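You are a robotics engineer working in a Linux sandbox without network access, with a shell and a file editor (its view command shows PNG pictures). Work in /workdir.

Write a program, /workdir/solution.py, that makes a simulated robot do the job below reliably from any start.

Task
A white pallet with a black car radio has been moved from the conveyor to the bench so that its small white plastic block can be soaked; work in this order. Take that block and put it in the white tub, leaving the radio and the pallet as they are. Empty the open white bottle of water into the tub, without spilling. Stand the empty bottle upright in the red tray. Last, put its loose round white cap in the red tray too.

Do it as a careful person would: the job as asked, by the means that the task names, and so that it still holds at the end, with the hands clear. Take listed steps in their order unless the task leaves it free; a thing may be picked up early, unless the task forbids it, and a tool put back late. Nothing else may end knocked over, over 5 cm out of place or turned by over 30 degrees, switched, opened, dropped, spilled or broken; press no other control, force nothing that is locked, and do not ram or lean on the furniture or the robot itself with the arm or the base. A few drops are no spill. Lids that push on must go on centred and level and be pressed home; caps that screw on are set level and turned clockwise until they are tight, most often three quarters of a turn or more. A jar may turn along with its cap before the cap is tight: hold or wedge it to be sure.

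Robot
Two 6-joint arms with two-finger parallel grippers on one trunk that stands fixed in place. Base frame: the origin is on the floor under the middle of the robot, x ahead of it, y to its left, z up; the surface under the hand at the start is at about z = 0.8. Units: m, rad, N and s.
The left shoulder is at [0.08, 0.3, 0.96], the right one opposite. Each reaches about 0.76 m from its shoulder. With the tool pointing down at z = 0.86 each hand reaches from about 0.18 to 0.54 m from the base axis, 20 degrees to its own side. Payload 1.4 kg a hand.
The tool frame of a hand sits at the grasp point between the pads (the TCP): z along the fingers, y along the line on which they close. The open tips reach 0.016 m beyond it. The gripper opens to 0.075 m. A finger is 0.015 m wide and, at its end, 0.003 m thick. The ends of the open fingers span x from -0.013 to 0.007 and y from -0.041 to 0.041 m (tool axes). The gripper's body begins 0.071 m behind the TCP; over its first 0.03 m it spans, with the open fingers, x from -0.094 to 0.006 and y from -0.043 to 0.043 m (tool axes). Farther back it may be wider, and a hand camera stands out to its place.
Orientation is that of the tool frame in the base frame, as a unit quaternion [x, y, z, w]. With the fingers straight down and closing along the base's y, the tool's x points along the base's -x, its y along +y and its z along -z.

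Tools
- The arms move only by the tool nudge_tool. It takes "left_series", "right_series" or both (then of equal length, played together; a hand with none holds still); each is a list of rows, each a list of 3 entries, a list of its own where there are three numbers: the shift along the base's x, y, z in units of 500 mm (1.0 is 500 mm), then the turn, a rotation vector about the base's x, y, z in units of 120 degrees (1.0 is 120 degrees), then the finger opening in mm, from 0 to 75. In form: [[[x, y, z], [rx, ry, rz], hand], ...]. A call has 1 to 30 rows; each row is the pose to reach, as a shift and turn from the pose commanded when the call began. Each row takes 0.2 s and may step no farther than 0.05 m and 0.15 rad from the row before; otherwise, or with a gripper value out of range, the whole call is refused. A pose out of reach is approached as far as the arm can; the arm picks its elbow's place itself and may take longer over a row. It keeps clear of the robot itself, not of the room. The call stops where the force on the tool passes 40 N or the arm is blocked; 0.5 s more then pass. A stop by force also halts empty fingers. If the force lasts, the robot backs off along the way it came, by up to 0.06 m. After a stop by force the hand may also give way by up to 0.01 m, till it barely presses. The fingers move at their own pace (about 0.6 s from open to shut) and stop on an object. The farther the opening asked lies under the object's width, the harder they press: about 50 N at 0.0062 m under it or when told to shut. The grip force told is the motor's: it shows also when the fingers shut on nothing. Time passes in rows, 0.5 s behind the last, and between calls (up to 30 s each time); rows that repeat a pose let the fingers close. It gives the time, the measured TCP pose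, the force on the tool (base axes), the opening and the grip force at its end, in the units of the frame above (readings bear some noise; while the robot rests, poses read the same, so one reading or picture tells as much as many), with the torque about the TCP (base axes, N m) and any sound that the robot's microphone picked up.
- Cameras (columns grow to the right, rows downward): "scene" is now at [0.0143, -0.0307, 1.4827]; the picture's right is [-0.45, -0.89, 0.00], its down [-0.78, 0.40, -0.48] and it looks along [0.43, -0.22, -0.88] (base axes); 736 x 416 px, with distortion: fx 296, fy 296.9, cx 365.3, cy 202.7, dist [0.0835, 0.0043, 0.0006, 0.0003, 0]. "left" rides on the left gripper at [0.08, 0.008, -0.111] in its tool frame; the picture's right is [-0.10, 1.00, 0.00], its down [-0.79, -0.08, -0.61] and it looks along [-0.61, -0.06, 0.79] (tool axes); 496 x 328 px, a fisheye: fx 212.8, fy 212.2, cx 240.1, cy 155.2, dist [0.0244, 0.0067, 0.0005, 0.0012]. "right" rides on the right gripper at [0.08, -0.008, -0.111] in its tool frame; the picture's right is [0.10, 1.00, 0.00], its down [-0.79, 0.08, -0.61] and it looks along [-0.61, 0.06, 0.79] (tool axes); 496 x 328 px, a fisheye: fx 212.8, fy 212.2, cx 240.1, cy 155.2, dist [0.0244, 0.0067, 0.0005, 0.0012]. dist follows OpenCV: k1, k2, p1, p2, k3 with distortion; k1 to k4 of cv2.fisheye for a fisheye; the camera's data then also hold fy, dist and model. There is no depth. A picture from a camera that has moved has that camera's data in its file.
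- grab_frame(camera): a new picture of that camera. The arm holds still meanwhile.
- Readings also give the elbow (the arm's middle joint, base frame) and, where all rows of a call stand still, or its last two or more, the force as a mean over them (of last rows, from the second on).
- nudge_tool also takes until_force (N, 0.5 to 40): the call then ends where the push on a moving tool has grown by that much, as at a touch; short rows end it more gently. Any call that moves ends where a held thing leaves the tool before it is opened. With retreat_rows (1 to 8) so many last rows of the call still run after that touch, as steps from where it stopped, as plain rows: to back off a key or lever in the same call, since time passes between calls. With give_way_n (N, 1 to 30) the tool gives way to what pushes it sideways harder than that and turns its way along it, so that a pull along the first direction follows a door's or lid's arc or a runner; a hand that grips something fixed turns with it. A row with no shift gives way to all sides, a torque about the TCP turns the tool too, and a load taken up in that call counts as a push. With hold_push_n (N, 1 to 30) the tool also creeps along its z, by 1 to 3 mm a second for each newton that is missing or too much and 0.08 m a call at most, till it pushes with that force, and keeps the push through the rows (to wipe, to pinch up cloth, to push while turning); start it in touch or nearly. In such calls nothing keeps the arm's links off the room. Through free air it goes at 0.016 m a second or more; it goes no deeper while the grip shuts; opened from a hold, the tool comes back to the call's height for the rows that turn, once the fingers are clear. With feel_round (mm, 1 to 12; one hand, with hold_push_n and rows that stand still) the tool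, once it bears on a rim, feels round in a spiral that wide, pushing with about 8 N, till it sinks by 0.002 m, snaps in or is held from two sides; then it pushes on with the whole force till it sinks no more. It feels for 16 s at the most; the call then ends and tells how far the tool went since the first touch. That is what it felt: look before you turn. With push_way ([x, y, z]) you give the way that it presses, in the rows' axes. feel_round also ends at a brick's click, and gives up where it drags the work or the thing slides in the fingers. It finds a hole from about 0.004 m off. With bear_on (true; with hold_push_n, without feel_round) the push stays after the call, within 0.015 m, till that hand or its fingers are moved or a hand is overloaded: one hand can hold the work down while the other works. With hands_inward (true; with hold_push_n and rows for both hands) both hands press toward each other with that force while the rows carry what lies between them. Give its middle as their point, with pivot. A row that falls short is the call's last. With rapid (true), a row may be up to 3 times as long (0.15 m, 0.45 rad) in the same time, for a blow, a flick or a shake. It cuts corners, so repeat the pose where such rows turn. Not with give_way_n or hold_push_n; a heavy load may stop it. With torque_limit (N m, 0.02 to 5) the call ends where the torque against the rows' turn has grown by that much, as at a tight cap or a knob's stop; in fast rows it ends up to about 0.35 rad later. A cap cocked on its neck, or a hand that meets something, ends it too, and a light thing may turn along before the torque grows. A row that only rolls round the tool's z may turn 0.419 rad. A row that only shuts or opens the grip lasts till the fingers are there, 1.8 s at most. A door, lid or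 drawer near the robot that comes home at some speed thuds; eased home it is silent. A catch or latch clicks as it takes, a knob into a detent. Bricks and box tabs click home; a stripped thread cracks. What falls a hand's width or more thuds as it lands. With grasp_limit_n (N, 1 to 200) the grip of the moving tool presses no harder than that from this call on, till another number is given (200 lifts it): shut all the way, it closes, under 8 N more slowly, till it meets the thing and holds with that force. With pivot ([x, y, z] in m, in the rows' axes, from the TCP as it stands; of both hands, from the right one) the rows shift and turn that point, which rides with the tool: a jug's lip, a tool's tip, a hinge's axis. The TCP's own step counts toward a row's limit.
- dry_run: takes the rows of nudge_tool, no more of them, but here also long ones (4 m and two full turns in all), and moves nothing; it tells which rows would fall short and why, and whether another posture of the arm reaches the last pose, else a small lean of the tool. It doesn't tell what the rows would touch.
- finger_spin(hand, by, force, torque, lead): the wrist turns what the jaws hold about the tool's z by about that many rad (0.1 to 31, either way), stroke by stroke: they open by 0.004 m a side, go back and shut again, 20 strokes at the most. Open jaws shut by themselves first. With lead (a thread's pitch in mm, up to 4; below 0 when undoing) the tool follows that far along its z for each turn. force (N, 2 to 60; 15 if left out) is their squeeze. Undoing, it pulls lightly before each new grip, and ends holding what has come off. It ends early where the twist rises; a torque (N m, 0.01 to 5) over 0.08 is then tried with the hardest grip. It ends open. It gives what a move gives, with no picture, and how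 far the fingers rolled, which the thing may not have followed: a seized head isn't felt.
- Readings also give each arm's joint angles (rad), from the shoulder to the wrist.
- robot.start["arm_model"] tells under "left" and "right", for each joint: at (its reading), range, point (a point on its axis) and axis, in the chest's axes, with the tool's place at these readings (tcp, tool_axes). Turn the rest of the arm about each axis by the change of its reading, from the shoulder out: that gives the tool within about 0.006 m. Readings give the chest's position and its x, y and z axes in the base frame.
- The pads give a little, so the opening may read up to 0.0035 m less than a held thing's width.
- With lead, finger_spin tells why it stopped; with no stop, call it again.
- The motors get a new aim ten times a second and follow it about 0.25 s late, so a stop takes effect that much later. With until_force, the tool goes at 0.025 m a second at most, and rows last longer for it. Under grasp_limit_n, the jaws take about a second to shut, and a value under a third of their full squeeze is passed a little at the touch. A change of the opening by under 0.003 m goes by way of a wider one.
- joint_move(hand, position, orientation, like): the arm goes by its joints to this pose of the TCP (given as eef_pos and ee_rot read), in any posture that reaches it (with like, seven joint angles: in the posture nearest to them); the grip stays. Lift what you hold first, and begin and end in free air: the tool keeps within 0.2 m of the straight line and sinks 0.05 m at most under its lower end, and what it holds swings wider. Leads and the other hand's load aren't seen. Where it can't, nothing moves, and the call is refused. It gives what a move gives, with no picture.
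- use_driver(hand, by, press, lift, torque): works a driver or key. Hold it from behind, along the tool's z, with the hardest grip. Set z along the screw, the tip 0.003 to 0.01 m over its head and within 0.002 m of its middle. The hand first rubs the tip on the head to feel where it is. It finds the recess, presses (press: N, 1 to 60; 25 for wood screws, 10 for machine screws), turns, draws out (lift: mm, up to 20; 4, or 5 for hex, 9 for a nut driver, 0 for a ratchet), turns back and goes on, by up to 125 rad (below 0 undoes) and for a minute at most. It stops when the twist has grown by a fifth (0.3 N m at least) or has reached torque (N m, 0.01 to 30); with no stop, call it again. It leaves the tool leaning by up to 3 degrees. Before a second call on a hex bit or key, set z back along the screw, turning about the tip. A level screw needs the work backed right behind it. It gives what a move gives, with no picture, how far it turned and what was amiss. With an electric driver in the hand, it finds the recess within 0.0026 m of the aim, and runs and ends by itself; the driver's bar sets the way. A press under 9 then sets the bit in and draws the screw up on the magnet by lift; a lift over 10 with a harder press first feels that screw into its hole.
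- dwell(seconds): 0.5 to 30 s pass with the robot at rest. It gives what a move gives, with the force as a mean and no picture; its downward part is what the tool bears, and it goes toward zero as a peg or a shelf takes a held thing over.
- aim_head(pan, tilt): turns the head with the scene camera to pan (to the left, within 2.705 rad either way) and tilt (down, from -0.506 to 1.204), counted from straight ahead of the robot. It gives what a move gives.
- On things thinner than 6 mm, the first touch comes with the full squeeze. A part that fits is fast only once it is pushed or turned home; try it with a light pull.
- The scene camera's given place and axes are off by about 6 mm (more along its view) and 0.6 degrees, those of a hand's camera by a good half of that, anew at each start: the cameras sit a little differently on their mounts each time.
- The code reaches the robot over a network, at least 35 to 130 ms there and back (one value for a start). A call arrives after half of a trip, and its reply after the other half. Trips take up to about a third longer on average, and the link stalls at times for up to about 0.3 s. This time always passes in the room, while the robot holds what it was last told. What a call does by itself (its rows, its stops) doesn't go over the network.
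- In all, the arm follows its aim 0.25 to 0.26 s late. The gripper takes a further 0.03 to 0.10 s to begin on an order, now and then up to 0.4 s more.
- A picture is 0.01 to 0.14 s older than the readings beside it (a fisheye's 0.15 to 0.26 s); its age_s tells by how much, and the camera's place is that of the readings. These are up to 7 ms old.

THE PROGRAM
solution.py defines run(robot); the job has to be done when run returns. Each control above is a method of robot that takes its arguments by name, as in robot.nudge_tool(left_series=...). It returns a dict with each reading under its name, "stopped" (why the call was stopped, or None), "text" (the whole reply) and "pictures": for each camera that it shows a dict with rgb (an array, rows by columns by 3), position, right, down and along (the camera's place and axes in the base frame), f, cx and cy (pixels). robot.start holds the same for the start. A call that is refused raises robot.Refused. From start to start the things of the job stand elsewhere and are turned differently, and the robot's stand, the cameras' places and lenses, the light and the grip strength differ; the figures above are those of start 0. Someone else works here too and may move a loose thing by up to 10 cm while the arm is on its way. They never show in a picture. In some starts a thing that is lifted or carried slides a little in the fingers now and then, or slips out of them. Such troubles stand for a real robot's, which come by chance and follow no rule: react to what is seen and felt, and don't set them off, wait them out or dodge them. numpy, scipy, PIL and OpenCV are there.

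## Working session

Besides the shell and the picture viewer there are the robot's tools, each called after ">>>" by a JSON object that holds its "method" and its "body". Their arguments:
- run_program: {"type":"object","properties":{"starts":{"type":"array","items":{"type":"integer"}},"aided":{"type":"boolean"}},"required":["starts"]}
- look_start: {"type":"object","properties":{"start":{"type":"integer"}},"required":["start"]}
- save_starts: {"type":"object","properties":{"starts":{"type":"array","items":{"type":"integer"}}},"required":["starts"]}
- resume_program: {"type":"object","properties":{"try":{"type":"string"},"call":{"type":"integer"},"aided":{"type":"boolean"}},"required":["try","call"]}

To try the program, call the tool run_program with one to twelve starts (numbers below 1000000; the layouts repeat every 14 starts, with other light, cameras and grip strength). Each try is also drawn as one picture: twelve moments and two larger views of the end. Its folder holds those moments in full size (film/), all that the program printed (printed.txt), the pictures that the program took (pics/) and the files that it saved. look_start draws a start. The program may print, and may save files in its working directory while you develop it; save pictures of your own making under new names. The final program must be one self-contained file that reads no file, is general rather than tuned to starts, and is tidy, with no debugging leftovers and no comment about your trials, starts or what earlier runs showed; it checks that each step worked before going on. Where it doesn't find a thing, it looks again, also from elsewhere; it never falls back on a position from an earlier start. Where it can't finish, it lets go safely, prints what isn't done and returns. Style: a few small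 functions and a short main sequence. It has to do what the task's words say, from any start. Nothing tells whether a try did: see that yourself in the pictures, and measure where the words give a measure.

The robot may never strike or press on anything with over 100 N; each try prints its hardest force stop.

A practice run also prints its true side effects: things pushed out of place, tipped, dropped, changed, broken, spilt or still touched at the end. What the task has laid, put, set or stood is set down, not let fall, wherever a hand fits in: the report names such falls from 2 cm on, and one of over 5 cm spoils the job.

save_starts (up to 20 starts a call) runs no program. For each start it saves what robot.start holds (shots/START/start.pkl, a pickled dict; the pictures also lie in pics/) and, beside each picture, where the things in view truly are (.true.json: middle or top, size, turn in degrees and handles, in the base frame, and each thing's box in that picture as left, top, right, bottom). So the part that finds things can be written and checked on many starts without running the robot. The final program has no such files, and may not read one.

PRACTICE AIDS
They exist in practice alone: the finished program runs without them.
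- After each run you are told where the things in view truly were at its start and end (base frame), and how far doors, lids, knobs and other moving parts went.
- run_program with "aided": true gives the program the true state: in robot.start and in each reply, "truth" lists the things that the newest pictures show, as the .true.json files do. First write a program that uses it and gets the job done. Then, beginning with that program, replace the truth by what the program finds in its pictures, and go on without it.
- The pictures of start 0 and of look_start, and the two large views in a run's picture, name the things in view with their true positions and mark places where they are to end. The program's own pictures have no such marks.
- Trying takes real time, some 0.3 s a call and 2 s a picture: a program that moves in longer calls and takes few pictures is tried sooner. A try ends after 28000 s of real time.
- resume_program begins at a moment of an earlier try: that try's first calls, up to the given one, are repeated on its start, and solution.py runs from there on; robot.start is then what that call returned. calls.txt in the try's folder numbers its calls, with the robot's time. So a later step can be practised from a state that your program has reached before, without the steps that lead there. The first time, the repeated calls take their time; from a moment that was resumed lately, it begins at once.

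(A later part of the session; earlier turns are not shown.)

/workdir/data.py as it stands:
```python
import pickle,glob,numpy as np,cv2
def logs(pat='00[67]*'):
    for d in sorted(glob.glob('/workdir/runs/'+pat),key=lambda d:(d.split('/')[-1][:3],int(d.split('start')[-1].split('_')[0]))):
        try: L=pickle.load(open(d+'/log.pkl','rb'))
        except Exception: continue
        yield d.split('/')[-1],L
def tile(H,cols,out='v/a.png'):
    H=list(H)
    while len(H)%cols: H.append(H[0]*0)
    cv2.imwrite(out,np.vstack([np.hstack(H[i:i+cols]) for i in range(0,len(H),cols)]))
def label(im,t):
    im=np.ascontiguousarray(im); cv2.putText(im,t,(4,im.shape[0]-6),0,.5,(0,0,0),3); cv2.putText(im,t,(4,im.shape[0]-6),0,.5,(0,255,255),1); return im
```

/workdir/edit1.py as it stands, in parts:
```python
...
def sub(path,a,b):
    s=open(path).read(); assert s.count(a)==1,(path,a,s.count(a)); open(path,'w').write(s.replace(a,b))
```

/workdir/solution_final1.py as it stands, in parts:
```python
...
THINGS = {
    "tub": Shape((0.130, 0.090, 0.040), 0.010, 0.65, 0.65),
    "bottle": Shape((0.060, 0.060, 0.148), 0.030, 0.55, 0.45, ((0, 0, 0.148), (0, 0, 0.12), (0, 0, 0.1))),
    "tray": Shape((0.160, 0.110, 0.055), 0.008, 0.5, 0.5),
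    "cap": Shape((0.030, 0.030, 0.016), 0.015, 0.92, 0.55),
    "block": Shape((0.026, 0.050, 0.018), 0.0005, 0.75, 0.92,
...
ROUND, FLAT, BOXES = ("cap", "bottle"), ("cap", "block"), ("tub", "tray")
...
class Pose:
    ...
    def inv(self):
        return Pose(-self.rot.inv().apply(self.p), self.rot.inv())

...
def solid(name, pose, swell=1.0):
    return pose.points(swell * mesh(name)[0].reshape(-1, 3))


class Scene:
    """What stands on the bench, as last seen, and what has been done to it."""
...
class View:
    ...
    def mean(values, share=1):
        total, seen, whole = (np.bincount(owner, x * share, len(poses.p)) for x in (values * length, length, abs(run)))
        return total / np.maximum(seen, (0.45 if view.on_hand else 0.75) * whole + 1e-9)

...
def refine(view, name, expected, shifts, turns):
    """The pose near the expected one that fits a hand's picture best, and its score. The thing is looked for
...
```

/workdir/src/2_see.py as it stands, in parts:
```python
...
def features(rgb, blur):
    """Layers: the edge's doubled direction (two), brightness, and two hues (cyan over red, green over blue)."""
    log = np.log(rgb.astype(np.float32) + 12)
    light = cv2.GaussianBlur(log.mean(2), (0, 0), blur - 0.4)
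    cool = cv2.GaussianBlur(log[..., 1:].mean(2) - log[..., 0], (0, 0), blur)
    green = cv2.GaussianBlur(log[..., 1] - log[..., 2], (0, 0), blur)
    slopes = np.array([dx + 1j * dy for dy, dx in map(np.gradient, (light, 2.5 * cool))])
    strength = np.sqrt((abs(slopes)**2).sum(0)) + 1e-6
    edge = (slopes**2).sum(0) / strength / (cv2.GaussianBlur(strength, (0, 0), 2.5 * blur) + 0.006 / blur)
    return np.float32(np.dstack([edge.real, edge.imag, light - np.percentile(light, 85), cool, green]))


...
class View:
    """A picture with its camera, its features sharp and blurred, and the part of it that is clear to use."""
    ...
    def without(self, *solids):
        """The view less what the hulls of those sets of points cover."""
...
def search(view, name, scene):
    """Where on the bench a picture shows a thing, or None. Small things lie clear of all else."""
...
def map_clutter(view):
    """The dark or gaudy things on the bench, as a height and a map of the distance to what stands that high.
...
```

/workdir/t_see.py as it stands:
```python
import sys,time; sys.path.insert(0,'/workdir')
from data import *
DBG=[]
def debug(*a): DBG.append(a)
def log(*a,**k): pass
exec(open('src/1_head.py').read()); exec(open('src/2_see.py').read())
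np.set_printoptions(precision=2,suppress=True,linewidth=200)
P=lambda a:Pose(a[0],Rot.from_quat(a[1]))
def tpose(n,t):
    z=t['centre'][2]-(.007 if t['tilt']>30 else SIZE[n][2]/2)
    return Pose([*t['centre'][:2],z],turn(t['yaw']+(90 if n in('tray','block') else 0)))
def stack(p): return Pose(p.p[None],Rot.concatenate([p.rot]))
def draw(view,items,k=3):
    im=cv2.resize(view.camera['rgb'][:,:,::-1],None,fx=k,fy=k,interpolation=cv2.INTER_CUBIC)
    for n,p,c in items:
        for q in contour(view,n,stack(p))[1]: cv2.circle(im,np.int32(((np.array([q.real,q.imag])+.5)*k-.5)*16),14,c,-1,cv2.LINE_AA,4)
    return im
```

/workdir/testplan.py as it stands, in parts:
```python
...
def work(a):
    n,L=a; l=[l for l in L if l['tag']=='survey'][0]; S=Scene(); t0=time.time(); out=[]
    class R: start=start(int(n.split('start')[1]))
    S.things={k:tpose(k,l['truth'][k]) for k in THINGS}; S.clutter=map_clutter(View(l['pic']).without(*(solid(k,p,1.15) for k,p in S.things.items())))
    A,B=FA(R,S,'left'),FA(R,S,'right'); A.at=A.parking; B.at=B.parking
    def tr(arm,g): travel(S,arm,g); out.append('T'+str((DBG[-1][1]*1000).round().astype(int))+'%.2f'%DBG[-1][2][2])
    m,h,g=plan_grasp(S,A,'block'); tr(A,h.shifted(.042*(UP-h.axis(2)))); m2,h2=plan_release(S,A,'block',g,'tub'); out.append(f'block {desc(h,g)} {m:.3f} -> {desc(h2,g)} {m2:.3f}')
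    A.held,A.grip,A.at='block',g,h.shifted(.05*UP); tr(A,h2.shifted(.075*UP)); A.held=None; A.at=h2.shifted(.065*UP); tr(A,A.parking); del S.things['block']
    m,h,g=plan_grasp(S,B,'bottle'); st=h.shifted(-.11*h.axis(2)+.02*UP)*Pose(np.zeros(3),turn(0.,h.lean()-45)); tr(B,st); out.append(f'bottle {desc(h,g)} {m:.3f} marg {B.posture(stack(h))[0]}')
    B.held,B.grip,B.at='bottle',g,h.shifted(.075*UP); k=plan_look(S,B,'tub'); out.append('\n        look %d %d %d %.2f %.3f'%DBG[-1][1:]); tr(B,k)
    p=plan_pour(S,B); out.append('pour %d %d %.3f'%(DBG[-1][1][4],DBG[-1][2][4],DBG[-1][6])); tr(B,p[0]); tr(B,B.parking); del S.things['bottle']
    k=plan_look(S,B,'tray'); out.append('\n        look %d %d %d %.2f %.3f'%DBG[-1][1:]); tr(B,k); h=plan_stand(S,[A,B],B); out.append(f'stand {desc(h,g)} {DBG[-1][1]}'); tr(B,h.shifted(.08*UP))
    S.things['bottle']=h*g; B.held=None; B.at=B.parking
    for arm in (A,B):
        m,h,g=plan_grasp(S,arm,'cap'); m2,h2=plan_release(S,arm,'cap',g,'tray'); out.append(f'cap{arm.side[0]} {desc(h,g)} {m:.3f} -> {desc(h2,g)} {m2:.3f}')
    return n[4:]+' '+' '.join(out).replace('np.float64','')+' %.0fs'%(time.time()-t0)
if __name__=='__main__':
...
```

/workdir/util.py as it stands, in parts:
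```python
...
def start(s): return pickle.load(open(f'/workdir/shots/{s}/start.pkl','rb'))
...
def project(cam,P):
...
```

>>> {"method": "save_starts", "body": {"starts": [1040,1041,1042,1043,1044,1045,1046,1047,1048,1049,1050,1051,1052,1053,1054,1055,1056,1057,1058,1059]}}

```text
shots/1040: start.pkl, pics/000_scene.true.json, pics/000_right.true.json, pics/000_left.true.json
shots/1041: start.pkl, pics/000_scene.true.json, pics/000_right.true.json, pics/000_left.true.json
shots/1042: start.pkl, pics/000_scene.true.json, pics/000_right.true.json, pics/000_left.true.json
shots/1043: start.pkl, pics/000_scene.true.json, pics/000_right.true.json, pics/000_left.true.json
shots/1044: start.pkl, pics/000_scene.true.json, pics/000_right.true.json, pics/000_left.true.json
shots/1045: start.pkl, pics/000_scene.true.json, pics/000_right.true.json, pics/000_left.true.json
shots/1046: start.pkl, pics/000_scene.true.json, pics/000_right.true.json, pics/000_left.true.json
shots/1047: start.pkl, pics/000_scene.true.json, pics/000_right.true.json, pics/000_left.true.json
shots/1048: start.pkl, pics/000_scene.true.json, pics/000_right.true.json, pics/000_left.true.json
shots/1049: start.pkl, pics/000_scene.true.json, pics/000_right.true.json, pics/000_left.true.json
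shots/1050: start.pkl, pics/000_scene.true.json, pics/000_right.true.json, pics/000_left.true.json
shots/1051: start.pkl, pics/000_scene.true.json, pics/000_right.true.json, pics/000_left.true.json
shots/1052: start.pkl, pics/000_scene.true.json, pics/000_right.true.json, pics/000_left.true.json
shots/1053: start.pkl, pics/000_scene.true.json, pics/000_right.true.json, pics/000_left.true.json
shots/1054: start.pkl, pics/000_scene.true.json, pics/000_right.true.json, pics/000_left.true.json
shots/1055: start.pkl, pics/000_scene.true.json, pics/000_right.true.json, pics/000_left.true.json
shots/1056: start.pkl, pics/000_scene.true.json, pics/000_right.true.json, pics/000_left.true.json
shots/1057: start.pkl, pics/000_scene.true.json, pics/000_right.true.json, pics/000_left.true.json
shots/1058: start.pkl, pics/000_scene.true.json, pics/000_right.true.json, pics/000_left.true.json
shots/1059: start.pkl, pics/000_scene.true.json, pics/000_right.true.json, pics/000_left.true.json
```

>>> {"method": "save_starts", "body": {"starts": [1060,1061,1062,1063,1064,1065,1066,1067,1068,1069,1070,1071,1072,1073,1074,1075,1076,1077,1078,1079]}}

```text
shots/1060: start.pkl, pics/000_scene.true.json, pics/000_right.true.json, pics/000_left.true.json
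shots/1061: start.pkl, pics/000_scene.true.json, pics/000_right.true.json, pics/000_left.true.json
shots/1062: start.pkl, pics/000_scene.true.json, pics/000_right.true.json, pics/000_left.true.json
shots/1063: start.pkl, pics/000_scene.true.json, pics/000_right.true.json, pics/000_left.true.json
shots/1064: start.pkl, pics/000_scene.true.json, pics/000_right.true.json, pics/000_left.true.json
shots/1065: start.pkl, pics/000_scene.true.json, pics/000_right.true.json, pics/000_left.true.json
shots/1066: start.pkl, pics/000_scene.true.json, pics/000_right.true.json, pics/000_left.true.json
shots/1067: start.pkl, pics/000_scene.true.json, pics/000_right.true.json, pics/000_left.true.json
shots/1068: start.pkl, pics/000_scene.true.json, pics/000_right.true.json, pics/000_left.true.json
shots/1069: start.pkl, pics/000_scene.true.json, pics/000_right.true.json, pics/000_left.true.json
shots/1070: start.pkl, pics/000_scene.true.json, pics/000_right.true.json, pics/000_left.true.json
shots/1071: start.pkl, pics/000_scene.true.json, pics/000_right.true.json, pics/000_left.true.json
shots/1072: start.pkl, pics/000_scene.true.json, pics/000_right.true.json, pics/000_left.true.json
shots/1073: start.pkl, pics/000_scene.true.json, pics/000_right.true.json, pics/000_left.true.json
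shots/1074: start.pkl, pics/000_scene.true.json, pics/000_right.true.json, pics/000_left.true.json
shots/1075: start.pkl, pics/000_scene.true.json, pics/000_right.true.json, pics/000_left.true.json
shots/1076: start.pkl, pics/000_scene.true.json, pics/000_right.true.json, pics/000_left.true.json
shots/1077: start.pkl, pics/000_scene.true.json, pics/000_right.true.json, pics/000_left.true.json
shots/1078: start.pkl, pics/000_scene.true.json, pics/000_right.true.json, pics/000_left.true.json
shots/1079: start.pkl, pics/000_scene.true.json, pics/000_right.true.json, pics/000_left.true.json
```

```bash
cd /workdir && cat > t_exp.py <<'E'
from util import *
import os,glob
np.set_printoptions(precision=2,suppress=True,linewidth=200)
rows=[]
for s in sorted(map(int,os.listdir('shots'))):
    S=start(s); o=[s]
    for c in ('scene','left','right'):
        im=S['pictures'][c]['rgb']; g=im.mean(2)
        o+= [np.percentile(g,85),100*(im.max(2)>=254).mean()]
    T={t['name']:t for t in json.load(open(f'shots/{s}/pics/000_scene.true.json'))['things']}
    cam=S['pictures']['scene']; t=T.get('lid'); cap=ben=np.zeros(3)
    if t:
        u,v=project(cam,np.array(t['centre'])+[0,0,.008]).round().astype(int); w=cam['rgb'][v-8:v+9,u-8:u+9].astype(float)
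        w=cv2.blur(w,(3,3)).reshape(-1,3); cap=w[w[:,2].argmax()]; ben=np.median(cam['rgb'][v-16:v+17,u-16:u+17].reshape(-1,3),0)
    rows.append(o+list(cap)+list(ben))
R=np.array(rows); R=R[np.argsort(-R[:,1])]
for r in R[:12]: print(r.round(1))
print('...')
for r in R[-5:]: print(r.round(1))
for k,nm in ((3,'left'),(5,'right')):
    i=np.argsort(-R[:,k]); print(nm,[(int(R[j,0]),int(R[j,k]),round(R[j,k+1],1)) for j in np.r_[i[:8],i[-4:]]])
for f in ('000_scene','005_scene','000_left','000_right'):
    im=cv2.imread(f'runs/021_start113/pics/{f}.png'); print(f,np.percentile(im.mean(2),85),100*(im.max(2)>=254).mean())
E
python3 t_exp.py | sed 's/np.float64//g'
```

```text
[ 11.  228.3   4.5 203.7   0.1 219.3   1.  255.  255.  255.  234.  219.  215. ]
[1004.   226.3    5.3  207.7    0.   206.     0.7  254.9  255.   254.9  225.   209.   196. ]
[1040.   225.     4.4  207.7    0.1  208.     0.2  255.   255.   255.   221.   211.   196. ]
[  5.  223.    2.2 234.7   5.8 199.3   0.2 255.  254.7 255.  218.  206.  203. ]
[1038.   220.     2.8  203.     0.1  203.     0.8  254.9  254.9  254.9  229.   214.   197. ]
[1008.   218.7    3.9  199.     0.   206.3    0.1  255.   254.9  253.8  226.   208.   199. ]
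[1071.   216.7    2.1  213.7    0.4  206.7    0.   255.   255.   254.7  220.   206.   196. ]
[1050.   214.7    0.7  202.3    0.   200.     0.2  245.1  246.6  244.4  207.   197.   189. ]
[1009.   214.     1.7  209.3    0.2  199.3    0.6  253.   254.1  252.1  208.   199.   189. ]
[1058.   212.7    1.9  221.7   12.9  218.7    1.2  249.   251.8  255.   209.   204.   211. ]
[1051.   211.7    1.8  197.3    0.   209.7    0.9  241.4  251.6  255.   204.   203.   203. ]
[1035.   209.7    0.5  175.3    0.   182.3    0.2  247.4  247.9  249.8  204.   194.   191. ]
...
[1044.   166.3    0.   194.3    0.   156.3    0.   218.4  211.6  204.3  178.   163.   152. ]
[ 19.  165.7   0.  194.7   0.  180.    0.  196.4 200.6 201.4 162.  157.  153. ]
[1028.   165.3    0.   198.3    0.   189.7    0.1  213.1  208.9  202.3  172.   160.   151. ]
[1037.   160.7    0.   203.     0.2  191.     0.1  196.9  199.6  197.3  162.   155.   149. ]
[1023.   158.7    0.   176.3    0.   197.     0.2  202.2  200.   199.4  163.   154.   148. ]
left [(5, 234, (5.8)), (1003, 233, (2.7)), (1070, 230, (4.5)), (1005, 229, (1.1)), (1072, 227, (1.9)), (1010, 227, (7.0)), (1055, 225, (2.1)), (1074, 221, (4.6)), (1045, 164, (0.0)), (1021, 158, (0.0)), (1066, 154, (0.0)), (12, 146, (0.0))]
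right [(1063, 233, (8.9)), (1025, 227, (1.2)), (11, 219, (1.0)), (1005, 219, (0.9)), (1058, 218, (1.2)), (1047, 217, (0.6)), (1001, 214, (0.8)), (1062, 214, (0.5)), (1003, 149, (0.0)), (6, 149, (0.0)), (1019, 148, (0.0)), (1068, 145, (0.0))]
000_scene 239.0 8.095997073578594
005_scene 240.33333333333334 9.946240071070234
000_left 222.66666666666666 0.7173239575137688
000_right 203.0 0.5919305664830842
```

```bash
cd /workdir && cp -r src src_021 && python3 - <<'E'
from edit1 import sub
S='src/2_see.py'
sub(S,'''    """Layers: the edge's doubled direction (two), brightness, and two hues (cyan over red, green over blue)."""
    log = np.log(rgb.astype(np.float32) + 12)
''','''    """Layers: the edge's doubled direction (two), brightness, and two hues (cyan over red, green over blue).
    Where the picture is burnt out the hue is lost; it is taken to be that of white plastic."""
    log, burnt = np.log(rgb.astype(np.float32) + 12), np.clip((rgb.min(2).astype(np.float32) - 240) / 12, 0, 1)
''')
sub(S,"log[..., 1:].mean(2) - log[..., 0], (0, 0), blur)","log[..., 1:].mean(2) - log[..., 0] + 0.08 * burnt, (0, 0), blur)")
E
OMP_NUM_THREADS=1 python3 t_113.py | grep -v local
cat > t_aug.py <<'E'
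exec(open('t_see.py').read())
from multiprocessing import Pool
def aug(pic,level,hue):
    im=pic['rgb'].astype(float); g=im.mean(2); m=(g>np.percentile(g,60))&(g<np.percentile(g,92))&(im.max(2)<250)
    c=np.log(im[m]+12); cool=np.percentile(c[:,1:].mean(1)-c[:,0],20); d=hue-cool
    gain=np.exp(np.array([-d*2/3,d*.15,d*.52]))*level/np.percentile(g,85)
    out=im*gain
    if gain.min()<1: out=np.where(im>=254,255,out)
    return {**pic,'rgb':np.clip(out,0,255).round().astype(np.uint8)}
def find(pic):
    v=View(pic); S=Scene(); DBG.clear()
    for name in THINGS:
        if name in FLAT: S.clutter=map_clutter(v.without(*(solid(o,p) for o,p in S.things.items())))
        p=search(v.without(*[solid(o,S.things[o]) for o in ROUND if o in S.things]),name,S)
        if p: S.things[name]=p
    return {d[1]:(d[2],d[3][:2]) for d in DBG}
def work(a):
    n,L=a; l=[l for l in L if l['tag']=='survey'][0]; base=find(l['pic']); o=n
    for lv,hue in ((None,0),(240,.03),(240,-.1),(250,-.02),(150,.03)):
        r=find(aug(l['pic'],lv,hue)) if lv else base; o+=' |'
        for k in THINGS:
            if k not in r: o+=' NONE'; continue
            e=np.linalg.norm(r[k][1]-np.array(l['truth'][k]['centre'][:2]))>.04 or np.linalg.norm(r[k][1]-base[k][1])>.008
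            o+=' %.2f%s'%(r[k][0],('X' if e else '')+('!' if r[k][0]<=THINGS[k].far_match else ''))
    return o
if __name__=='__main__':
    for r in Pool(2).imap(work,[x for p in ('020*','019*') for x in logs(p)]): print(r,flush=True)
E
time OMP_NUM_THREADS=1 python3 t_aug.py
```

```text
005_scene [('tub', 1.06, [0.521, -0.025]), ('bottle', 0.73, [0.509, -0.157]), ('tray', 0.98, [0.368, -0.22]), ('cap', 1.17, [0.353, 0.07]), ('block', 1.09, [0.426, 0.203])]
008_scene [('tub', 1.07, [0.514, -0.027]), ('bottle', 0.8, [0.503, -0.157]), ('tray', 0.95, [0.364, -0.222]), ('cap', 1.14, [0.348, 0.068]), ('block', 1.17, [0.421, 0.201])]
010_scene [('tub', 1.04, [0.526, -0.026]), ('bottle', 0.76, [0.513, -0.157]), ('tray', 1.02, [0.373, -0.22]), ('cap', 1.18, [0.356, 0.069]), ('block', 1.13, [0.429, 0.203])]
012_left [('tub', 0.58, [0.33, 0.163]), ('bottle', 0.39, [0.269, -0.143]), ('tray', 0.92, [0.398, -0.328]), ('cap', 1.18, [0.363, 0.028]), ('block', 1.13, [0.429, 0.173])]
058_scene [('tub', 1.06, [0.521, -0.024]), ('bottle', 0.76, [0.508, -0.156]), ('tray', 0.98, [0.368, -0.221]), ('cap', 1.14, [0.353, 0.069]), ('block', 1.07, [0.531, -0.028])]
125_scene [('tub', 1.06, [0.521, -0.024]), ('bottle', 0.54, [0.475, -0.03]), ('tray', 0.98, [0.369, -0.22]), ('cap', 1.18, [0.352, 0.07]), ('block', 1.22, [0.532, -0.029])]
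127_scene [('tub', 1.03, [0.514, -0.025]), ('bottle', 0.49, [0.468, -0.03]), ('tray', 0.95, [0.363, -0.221]), ('cap', 1.16, [0.348, 0.068]), ('block', 1.3, [0.526, -0.03])]
129_scene [('tub', 1.05, [0.527, -0.024]), ('bottle', 0.53, [0.486, -0.02]), ('tray', 1.03, [0.373, -0.221]), ('cap', 1.15, [0.356, 0.069]), ('block', 1.27, [0.538, -0.029])]
020_start71 | 1.07 0.83 0.93 1.26 1.12 | 1.05 0.78 0.91 1.18 1.09 | 1.05 0.86 0.96 1.33 1.18 | 0.99 0.80 0.93 1.26 1.12 | 1.06 0.83 0.91 1.26 1.12
020_start72 | 1.08 1.04 1.36 1.31 1.19 | 1.04 0.97 1.36 1.17 1.10 | 1.01 1.00 1.36 1.32 1.18 | 0.92 0.97 1.36 1.24 1.12 | 0.94 0.92 1.33 0.63X! 0.74X!
020_start74 | 1.11 0.95 1.14 1.20 1.23 | 1.08 0.82 1.14 1.14 1.18 | 1.01 0.85 1.14 1.30 1.28 | 0.92 0.74 1.15 1.22 1.22 | 1.10 0.94 1.14 1.20 1.23
020_start75 | 1.05 0.97 1.24 1.28 1.17 | 1.02 0.89 1.24 1.17 1.11 | 1.05 0.95 1.24 1.32 1.19 | 0.98 0.80 1.24 1.25 1.14 | 1.03 0.97 1.23 0.65X! 0.93
020_start76 | 1.01 0.94 0.98 1.24 1.19 | 0.99 0.89 0.96 1.21 1.16 | 1.02 0.93 0.98 1.29 1.23 | 0.96 0.87 0.97 1.27 1.17 | 1.00 0.93 0.94 1.20 1.19
020_start78 | 1.07 0.98 1.07 1.17 1.17 | 1.05 0.88 1.07 1.08 1.08 | 1.02 0.91 1.07 1.27 1.19 | 0.96 0.77 1.07 1.11 1.12 | 1.07 0.99 1.06 1.08 1.16
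020_start80 | 1.10 0.77 1.02 1.18 1.14 | 1.08 0.67 1.02 1.11 1.09 | 1.02 0.74 1.02 1.27 1.19 | 0.98 0.67X 1.02 1.17 1.13 | 1.09 0.77 1.02 1.17 1.14
019_start60 | 1.08 0.92 1.07 1.29 1.33 | 1.05 0.82 1.07 1.13 1.24 | 0.92 0.83 1.08 1.31 1.31 | 0.91 0.71 1.08 1.21 1.29 | 1.06 0.92 1.06 1.25 1.26
019_start65 | 1.06 0.80 1.25 1.18 1.19 | 1.01 0.67 1.25 1.08 1.13 | 0.86 0.75 1.26 1.28 1.24 | 0.86 0.62 1.26 1.17 1.18 | 1.05 0.80 1.24 1.18 1.19
019_start67 | 1.07 0.87 1.16 1.21 1.23 | 1.04 0.79 1.17 1.14 1.18 | 1.08 0.82 1.17 1.30 1.24 | 1.06 0.67 1.17 1.22 1.20 | 1.06 0.86 1.16 1.21 1.23
019_start68 | 1.13 0.73 1.29 1.26 1.19 | 1.10 0.59 1.30 1.09 1.11 | 1.00 0.67 1.30 1.29 1.21 | 0.97 0.61X 1.30 1.14 1.16 | 1.12 0.72 1.29 1.23 1.07
019_start69 | 1.08 0.91 1.30 1.17 1.14 | 1.04 0.81 1.31 1.08 1.10 | 0.94 0.84 1.31 1.27 1.20 | 0.93 0.82 1.31 1.08 1.15 | 1.07 0.91 1.30 1.17 1.14
019_start73 | 1.03 0.89 1.15 1.27 1.24 | 0.99 0.83 1.13 1.17 1.16 | 1.02 0.91 1.15 1.31 1.25 | 0.92 0.85 1.15 1.25 1.19 | 1.02 0.90 1.12 1.06 1.14
real	5m7.296s
user	8m54.466s
sys	0m25.793s
```

```bash
cd /workdir && cat > t_aug2.py <<'E'
exec(open('t_aug.py').read().split('def find')[0])
def work(a):
    n,L=a; out=[]; prev=None
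    for l in L:
        if l['tag']!='sight': prev=None; continue
        first=prev!=l['name']; prev=l['name']
        if l['score']<THINGS[l['name']].near_match or (l['held']=='bottle' and not first): continue
        sh,tu=([.1,.1,.02],[6,6,7]) if first else ([.015,.015,.012],[3,3,3]); o=[]
        for lv,hue in ((240,.03),(244,-.08)):
            v=View(aug(l['pic'],lv,hue)); v.clear=np.float32(l['clear']); s,seen=refine(v,l['name'],P(l['expected']),sh,tu)
            h=lambda q:(P(l['expected'])*q.inv()*P(l['hand'])).p
            o+=[s,1000*np.linalg.norm(h(seen)-h(P(l['seen'])))]
        out.append((n,l['name'],round(l['clock']),first,l['score'],*o))
    return out
R=[r for a in Pool(2).map(work,[x for p in ('020*','019*') for x in logs(p)],1) for r in a]
for k in THINGS:
    A=np.array([r[4:] for r in R if r[1]==k]); print(k,len(A),'min',A.min(0),'med',np.median(A,0),'max',A.max(0))
for r in R:
    if max(r[6],r[8])>7 or min(r[5],r[7])<THINGS[r[1]].near_match: print(r[:4],np.array(r[4:]))
E
time OMP_NUM_THREADS=1 python3 t_aug2.py
```

```text
tub 36 min [0.88 0.9  0.1  0.78 0.21] med [1.06 1.04 1.29 1.   4.52] max [ 1.26  1.24  8.79  1.22 11.21]
bottle 52 min [0.53 0.39 0.12 0.27 0.17] med [0.75 0.7  0.7  0.57 0.7 ] max [  0.92   0.84   6.92   0.74 121.64]
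tray 36 min [0.82 0.82 0.07 0.82 0.05] med [1.26 1.26 0.37 1.26 0.29] max [1.36 1.37 2.84 1.37 2.97]
cap 34 min [0.94 0.93 0.08 0.94 0.05] med [1.12 1.09 1.   1.15 0.65] max [1.25 1.24 4.45 1.25 4.05]
block 40 min [0.98 0.92 0.09 0.99 0.09] med [1.37 1.34 0.53 1.38 0.35] max [1.44 1.42 2.49 1.46 1.99]
('020_start71', 'tub', 135, True) [ 1.05  1.01  5.37  0.99 10.81]
('020_start72', 'tub', 97, True) [1.   1.01 0.36 0.97 8.69]
('020_start75', 'tub', 140, True) [ 1.07  1.06  8.11  1.11 11.21]
('020_start76', 'tub', 105, True) [ 1.02  0.99  2.14  0.88 10.24]
('020_start78', 'tub', 48, False) [0.94 1.04 3.97 0.94 7.01]
('020_start80', 'tub', 70, True) [1.05 1.05 0.95 1.05 8.05]
('020_start80', 'tub', 75, False) [1.06 1.06 0.55 1.02 7.05]
('020_start80', 'bottle', 113, False) [0.8  0.74 1.46 0.41 1.03]
('019_start65', 'tub', 135, True) [1.   0.99 8.79 0.93 1.33]
('019_start67', 'bottle', 115, False) [0.79 0.6  5.09 0.44 6.7 ]
('019_start67', 'bottle', 118, False) [0.87 0.62 1.24 0.43 0.72]
('019_start68', 'bottle', 91, False) [0.78 0.65 3.68 0.42 1.71]
('019_start73', 'bottle', 80, True) [  0.53   0.39   6.92   0.31 121.64]
('019_start73', 'bottle', 83, False) [0.61 0.5  2.03 0.4  0.41]
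('019_start73', 'bottle', 86, False) [0.72 0.44 1.28 0.27 4.57]
('019_start73', 'bottle', 89, False) [0.82 0.55 2.16 0.38 1.94]
('019_start73', 'tub', 108, True) [1.1  1.02 2.26 0.94 7.1 ]
real	4m58.544s
user	9m15.608s
sys	0m11.051s
```

```bash
cd /workdir && cat > t_b.py <<'E'
exec(open('t_see.py').read())
R=[]
for n,L in logs('0*'):
    for i,l in enumerate(L):
        if l['tag']=='sight' and l['name']=='bottle' and l.get('score'):
            im=l['pic']['rgb']; R.append((100*(im.min(2)>246).mean(),np.percentile(im.mean(2),85),l['score'],n,i))
R.sort(reverse=True); print(len(R),len({r[3] for r in R}))
for r in R[:10]: print('%.1f %.0f %.2f %s %d'%r)
print(np.percentile([r[1] for r in R],[0,10,50,90,100]))
E
OMP_NUM_THREADS=1 python3 t_b.py
```

```text
Traceback (most recent call last):
  File "/workdir/t_b.py", line 5, in <module>
    if l['tag']=='sight' and l['name']=='bottle' and l.get('score'):
       ~^^^^^^^
TypeError: string indices must be integers, not 'str'
```

```bash
cd /workdir && ls && wc -l src/*.py solution.py && cat src/4_skills.py
```

```text
__pycache__
_extra.py
build.py
data.py
e.py
edit1.py
exp_base.py
mk_pour.py
old
pics
plan0.py
rep.py
resume.py
runs
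shots
showhand.py
solution.py
solution_014.py
solution_dev_keep.py
solution_final1.py
src
src_011
src_012
src_013
src_019
src_021
start0
stat.py.txt
t_113.py
t_54.py
t_aug.py
t_aug2.py
t_b.py
t_bel.py
t_bot.py
t_bot2.py
t_c.py
t_cam.py
t_cam2.py
t_cap.py
t_e.py
t_exp.py
t_fin.py
t_fing.py
t_fm.py
t_fm2.py
t_gl.py
t_glob.py
t_hand.py
t_hb.py
t_hb2.py
t_hb3.py
t_held.py
t_pb.py
t_piv.py
t_piv2.py
t_piv3.py
t_piv4.py
t_pl.py
t_pl2.py
t_pl3.py
t_radio.py
t_rel.py
t_rm.py
t_see.py
t_show.py
t_side.py
t_slide.py
t_slide2.py
t_slide3.py
t_st.py
t_tr.py
t_wide.py
t_x.py
testplan.py
util.py
v
x_lift.py
x_pour.py
   222 src/1_head.py
   191 src/2_see.py
   275 src/3_arm.py
   298 src/4_skills.py
    51 src/9_debug.py
   966 solution.py
  2003 total
# ---------------------------------------------------------------- looking

def bench_views(robot, arms):
    """Pictures of the whole bench: from the head turned three ways, then from each empty hand."""
    for pan, tilt in ((0.0, 0.95), (0.35, 1.1), (-0.35, 0.8)):
        robot.aim_head(pan=pan, tilt=tilt)
        yield View(robot.grab_frame(camera="scene")["pictures"]["scene"])
    for arm in arms:
        if not arm.held:
            arm.move(Pose([0.36, 0.27 * arm.sign, 1.04], tool(-30.0 * arm.sign, 15.0)), rest=2)
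            view = arm.view().without(*arm.fingers())
            arm.move(arm.parking)
            yield view


def survey(robot, scene, arms):
    """Map the bench anew, looking from elsewhere for as long as a thing is missing that should be in view."""
    names = [name for name in THINGS if all(arm.held != name for arm in arms)]
    needed = set(names) - scene.set_down
    things, first = {}, None
    scene.things = things
    for view in bench_views(robot, arms):
        log('survey', view.camera)
        first = first or view
        for name in [name for name in names if name not in things]:
            if name in FLAT:
                scene.clutter = map_clutter(first.without(*(solid(other, things[other]) for other in things)))
            found = [solid(other, things[other]) for other in ROUND if other in things]
            pose = search(view.without(*found), name, scene)
            if pose:
                things[name] = pose
                scene.shade = tub_shade(view, pose) if name == "tub" else scene.shade
        debug('survey', {n: (p.p[:2], round(p.yaw())) for n, p in things.items()}, 'shade', scene.shade)
        if needed <= things.keys():
            return
    raise Trouble("not to be seen: " + ", ".join(needed - things.keys()))


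def check_grip(arm, view):
    """Tell from the hand's picture how the held thing has slid in the fingers."""
    hand = arm.pose()
    score, seen = refine(view, arm.held, (hand * arm.grip).shifted(-0.005 * UP), [0.012, 0.003, 0.016], [2, 12, 1])
    debug('held', round(score, 2), ((hand * arm.grip).inv() * seen).p * 1000, ((hand * arm.grip).inv() * seen).rot.as_rotvec(degrees=True))
    if score > (0.72 if arm.held in FLAT else 0.5):
        arm.grip = hand.inv() * seen


def locate(scene, arm, name, shifts, turns, with_grip=True):
    """Fit a thing to a new picture from the hand. Gives the score, and the hand's pose on the map by that fit."""
    view, hand, thing = arm.view(), arm.pose(), scene.things[name]
    if arm.held and with_grip:
        check_grip(arm, view)
    away = {other: np.linalg.norm(pose.p - view.position) for other, pose in scene.things.items()}
    in_front = [solid(other, scene.things[other], 1.1) for other in ("bottle", *BOXES)
                if other not in (name, arm.held) and away[other] < away[name] + 0.05]
    in_hand = [solid(arm.held, hand * arm.grip, 1.15)] if arm.held else []
    view = view.without(*arm.fingers(), *in_hand, *in_front)
    score, seen = refine(view, name, thing, shifts, turns)
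    log('sight', view, arm, name, thing, seen, score)
    return score, thing * seen.inv() * hand


def sight(scene, arm, name, again=False):
    """Put the hand's place on the map right by a look at a thing; gives how far that moved it.
    A thing that the hand missed once, and that the head has found again since, is doubted less."""
    span, doubt = (0.04, 0.75) if name in scene.missed else (0.1, 1.0)
    shifts, turns, limit = ([0.015, 0.015, 0.012], [3, 3, 3], 0.02) if again else ([span, span, 0.02], [6, 6, 7], 0.045)
    score, hand = locate(scene, arm, name, shifts, turns)
    change = arm.distance(hand)
    debug('sight', name, round(score, 2), 'change', (hand.p - arm.pose().p) * 1000, 'offset', (hand.p - arm.reading().p) * 1000, 'twist', (arm.reading().rot.inv() * hand.rot).as_rotvec(degrees=True))
    if score < doubt * THINGS[name].near_match or change > limit:
        scene.missed.add(name)
        raise Trouble(f"the {name} is not where it was")
    arm.correct(hand)
    return change


def glance(scene, arm, box, span, with_grip):
    """A last check on a box that the held bottle may hide; it counts only if enough of the box shows."""
    score, hand = locate(scene, arm, box, [span, span, 0.012], [3, 3, 6], with_grip)
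    debug('entry', round(score, 2), (hand.p - arm.pose().p) * 1000)
    if score > 0.8:
        if arm.distance(hand) > 0.045:
            raise Trouble(f"the {box} is not where it was")
        arm.correct(hand)


def close_in(scene, arm, name, stations):
    """Go through the stations, looking at a thing from each until the hand is where it should be."""
    travel(scene, arm, stations[0])
    for number, station in enumerate(stations):
        for look in range(3):
            arm.move(station, step=0.02, rest=1)
            if sight(scene, arm, name, again=number + look > 0) < 0.008:
                break
        else:
            raise Trouble(f"the {name} does not stay in one place")


# ---------------------------------------------------------------- handling

def holder(arms):
    return next((arm for arm in arms if arm.held), None)


def take(scene, arm, name):
    merit, goal, grip = plan_grasp(scene, arm, name)
    debug('take', name, arm.side, 'merit', round(merit, 3), 'heading', round((goal * grip).yaw()), 'lean', round(goal.lean()))
    if merit < -0.025:
        raise Trouble(f"there is no room to take the {name}")
    back = -goal.axis(2)
    if name == "bottle":
        first = nodded(goal.shifted(0.11 * back + 0.02 * UP), goal.lean() - 45)
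        stations = [first, goal.shifted(0.065 * back), goal.shifted(0.03 * back)]
    else:
        stations = [goal.shifted(by * (back + UP)) for by in (0.042, 0.016)]
    arm.opening = OPENING[name]
    close_in(scene, arm, name, stations)
    arm.reach(goal, within=0.003 if name in FLAT else 0.006, at_most=0.012, step=0.005)
    log('final', arm.view(), arm, name, scene.things[name])
    arm.set_opening(0, grasp_limit_n=40)
    debug('closed', (arm.pose().p - goal.p) * 1000, arm.width())
    arm.held, arm.grip, arm.taken_at = name, arm.pose().inv() * goal * grip, (goal * grip).p
    arm.grip.p[1] = 0.0
    scene.set_down.discard(name)
    arm.check_hold()
    arm.reach(arm.pose().shifted(0.06 * UP) if name in FLAT else nodded(arm.pose().shifted(0.08 * UP), -15), step=0.015)


def let_go(arm, name):
    """Open just enough and draw back: level from the bottle, straight up from a flat thing."""
    if arm.held:
        arm.scene.things[name], arm.held = arm.pose() * arm.grip, None
    arm.set_opening(75 if name == "bottle" else min(round(1000 * arm.width()) + 10, 75))
    log('released', arm.view(), arm)
    away = 0.03 * UP - 0.07 * arm.pose().axis(2) if name == "bottle" else 0.08 * UP
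    arm.reach(arm.pose().shifted(away), step=0.015)


def lower(arm, goal, heights=(0.045, 0.02, 0.0)):
    """Lower the held thing by way of some heights over its goal. A hand that is held up takes its push off again."""
    strain = np.zeros(3)
    for stage in (goal.shifted(height * UP) for height in heights):
        arm.move(stage, step=0.007)
        strain += stage.p - arm.pose().p
        debug('stage', (arm.pose().p - stage.p) * 1000)
        if arm.distance(stage) > 0.025:
            break
    short = arm.distance(goal)
    debug('foot', (arm.pose() * arm.grip).p, (arm.pose().p - goal.p) * 1000)
    if short > 0.008:
        arm.move(arm.pose().shifted(-strain), step=0.01)
    if short > (0.03 if arm.held in FLAT else 0.02):
        raise Trouble(f"the {arm.held} does not come down")


def put_back(scene, arm):
    name, goal = arm.held, plan_put_back(scene, arm)
    travel(scene, arm, goal.shifted(0.08 * UP))
    lower(arm, goal)
    let_go(arm, name)
    travel(scene, arm, arm.parking)


def transfer(scene, arms, name, box):
    """Set a flat thing down in a box, with the hand that has most room for it."""
    arm = holder(arms) or max(arms, key=lambda arm: room_to_move(scene, arm, name, box))
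    if not arm.held:
        take(scene, arm, name)
    goal = plan_release(scene, arm, name, arm.grip, box)[1]
    debug('release merit', 0.0, 'heading', round((goal * arm.grip).yaw()), 'lean', round(goal.lean()))
    close_in(scene, arm, box, [goal.shifted(0.075 * UP)])
    too_low = BENCH + WALL + 0.002 - solid(name, goal * arm.grip)[:, 2].min()
    lower(arm, goal.shifted(max(too_low, 0) * UP))
    let_go(arm, name)
    scene.set_down.add(name)


def bring_bottle(scene, arms, box):
    """Get the bottle into the hand on the tray's side, and that hand's place right by a look at a box."""
    arm = holder(arms) or arms[int(scene.things["tray"].p[1] < 0)]
    if not arm.held:
        take(scene, arm, "bottle")
    close_in(scene, arm, box, [plan_look(scene, arm, box)])
    return arm


def reject_grip(scene, arm):
    put_back(scene, arm)
    raise Trouble("the bottle sits badly in the fingers and must be taken anew")


def pour(scene, arms):
    scene.dry_shade = scene.dry_shade or scene.shade
    arm = bring_bottle(scene, arms, "tub")
    slid = arm.grip.inv().p[2] > 0.088 or arm.grip.inv().lean() < 45
    tilts = None if slid else plan_pour(scene, arm)
    if not tilts:
        reject_grip(scene, arm)
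    travel(scene, arm, tilts[0] * arm.grip.inv())
    glance(scene, arm, "tub", 0.1, with_grip=True)
    poses = [tilt * arm.grip.inv() for tilt in tilts]
    arm.reach(poses[0], within=0.008, at_most=0.02)
    way_back = [poses[0]]
    try:
        for pose in poses[1:]:
            arm.move(pose, step=0.01, angle=0.017)
            way_back.insert(0, pose)
            debug('mouth', len(way_back), mouth_error(scene, arm))
        arm.robot.dwell(seconds=3)
        scene.pours += 1
    finally:
        arm.move(*way_back, angle=0.08)


def stand(scene, arms):
    """Lower the bottle into the middle of the tray, where a glance shows the walls, then set it down in its corner."""
    arm = bring_bottle(scene, arms, "tray")
    goal = plan_stand(scene, arms, arm)
    if not goal:
        reject_grip(scene, arm)
    entry = goal.shifted(0.6 * (scene.things["tray"].p - (goal * arm.grip).p) * [1, 1, 0] + 0.02 * UP)
    travel(scene, arm, entry.shifted(0.06 * UP))
    lower(arm, entry, (0.025, 0.0))
    glance(scene, arm, "tray", 0.025, with_grip=False)
    lower(arm, goal.shifted(-0.003 * UP), (0.018, 0.0))
    let_go(arm, "bottle")


def park(scene, arm, name, troubled):
    """Take a hand out of the head's view; after trouble it first gets clear of whatever it is at."""
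    if arm.distance(arm.parking) > 0.07:
        if troubled and arm.held:
            arm.move(nodded(arm.pose().shifted(0.06 * UP), -10), step=0.015)
        elif troubled:
            let_go(arm, name)
        travel(scene, arm, arm.parking)


# ---------------------------------------------------------------- the job

class Step(NamedTuple):
    words: str
    thing: str
    action: Callable
    done: Callable


def succeeds(robot, action, *arguments):
    try:
        action(*arguments)
        return True
    except (Trouble, robot.Refused) as trouble:
        print(trouble)
        debug('TROUBLE', trouble)
        return False


def accomplish(robot, scene, arms, step):
    """Look at the bench and work on a step in turns, until it is seen to be done or has failed too often."""
    for _ in range(6):
        if step.done():
            break
        troubled = not succeeds(robot, step.action)
        for arm in arms:
            if not succeeds(robot, park, scene, arm, step.thing, troubled):
                succeeds(robot, park, scene, arm, step.thing, True)
        if not any(succeeds(robot, survey, robot, scene, arms) for _ in range(2)):
            return False
    return step.done()


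def run(robot):
    scene = Scene()
    arms = [Arm(robot, scene, side) for side in ("left", "right")]
    steps = [
        Step("put the block in the tub", "block", lambda: transfer(scene, arms, "block", "tub"),
             lambda: scene.inside("block", "tub")),
        Step("empty the bottle into the tub", "bottle", lambda: pour(scene, arms),
             lambda: scene.watered() or scene.pours == 2),
        Step("stand the bottle in the tray", "bottle", lambda: stand(scene, arms),
             lambda: scene.inside("bottle", "tray")),
        Step("put the cap in the tray", "cap", lambda: transfer(scene, arms, "cap", "tray"),
             lambda: scene.inside("cap", "tray")),
    ]
    for arm in arms:
        succeeds(robot, arm.move, Pose(arm.pose().p + 0.1 * UP, tool(0.0, 15.0)), arm.parking)
    if any(succeeds(robot, survey, robot, scene, arms) for _ in range(2)):
        for step in steps:
            if not accomplish(robot, scene, arms, step):
                break
    if holder(arms):
        succeeds(robot, put_back, scene, holder(arms))
    undone = [step.words for step in steps if not step.done()]
    if undone:
        print("Not done:", "; ".join(undone))
    else:
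        print("Done." if scene.watered() else "Done, but the tub does not look wet.")
```

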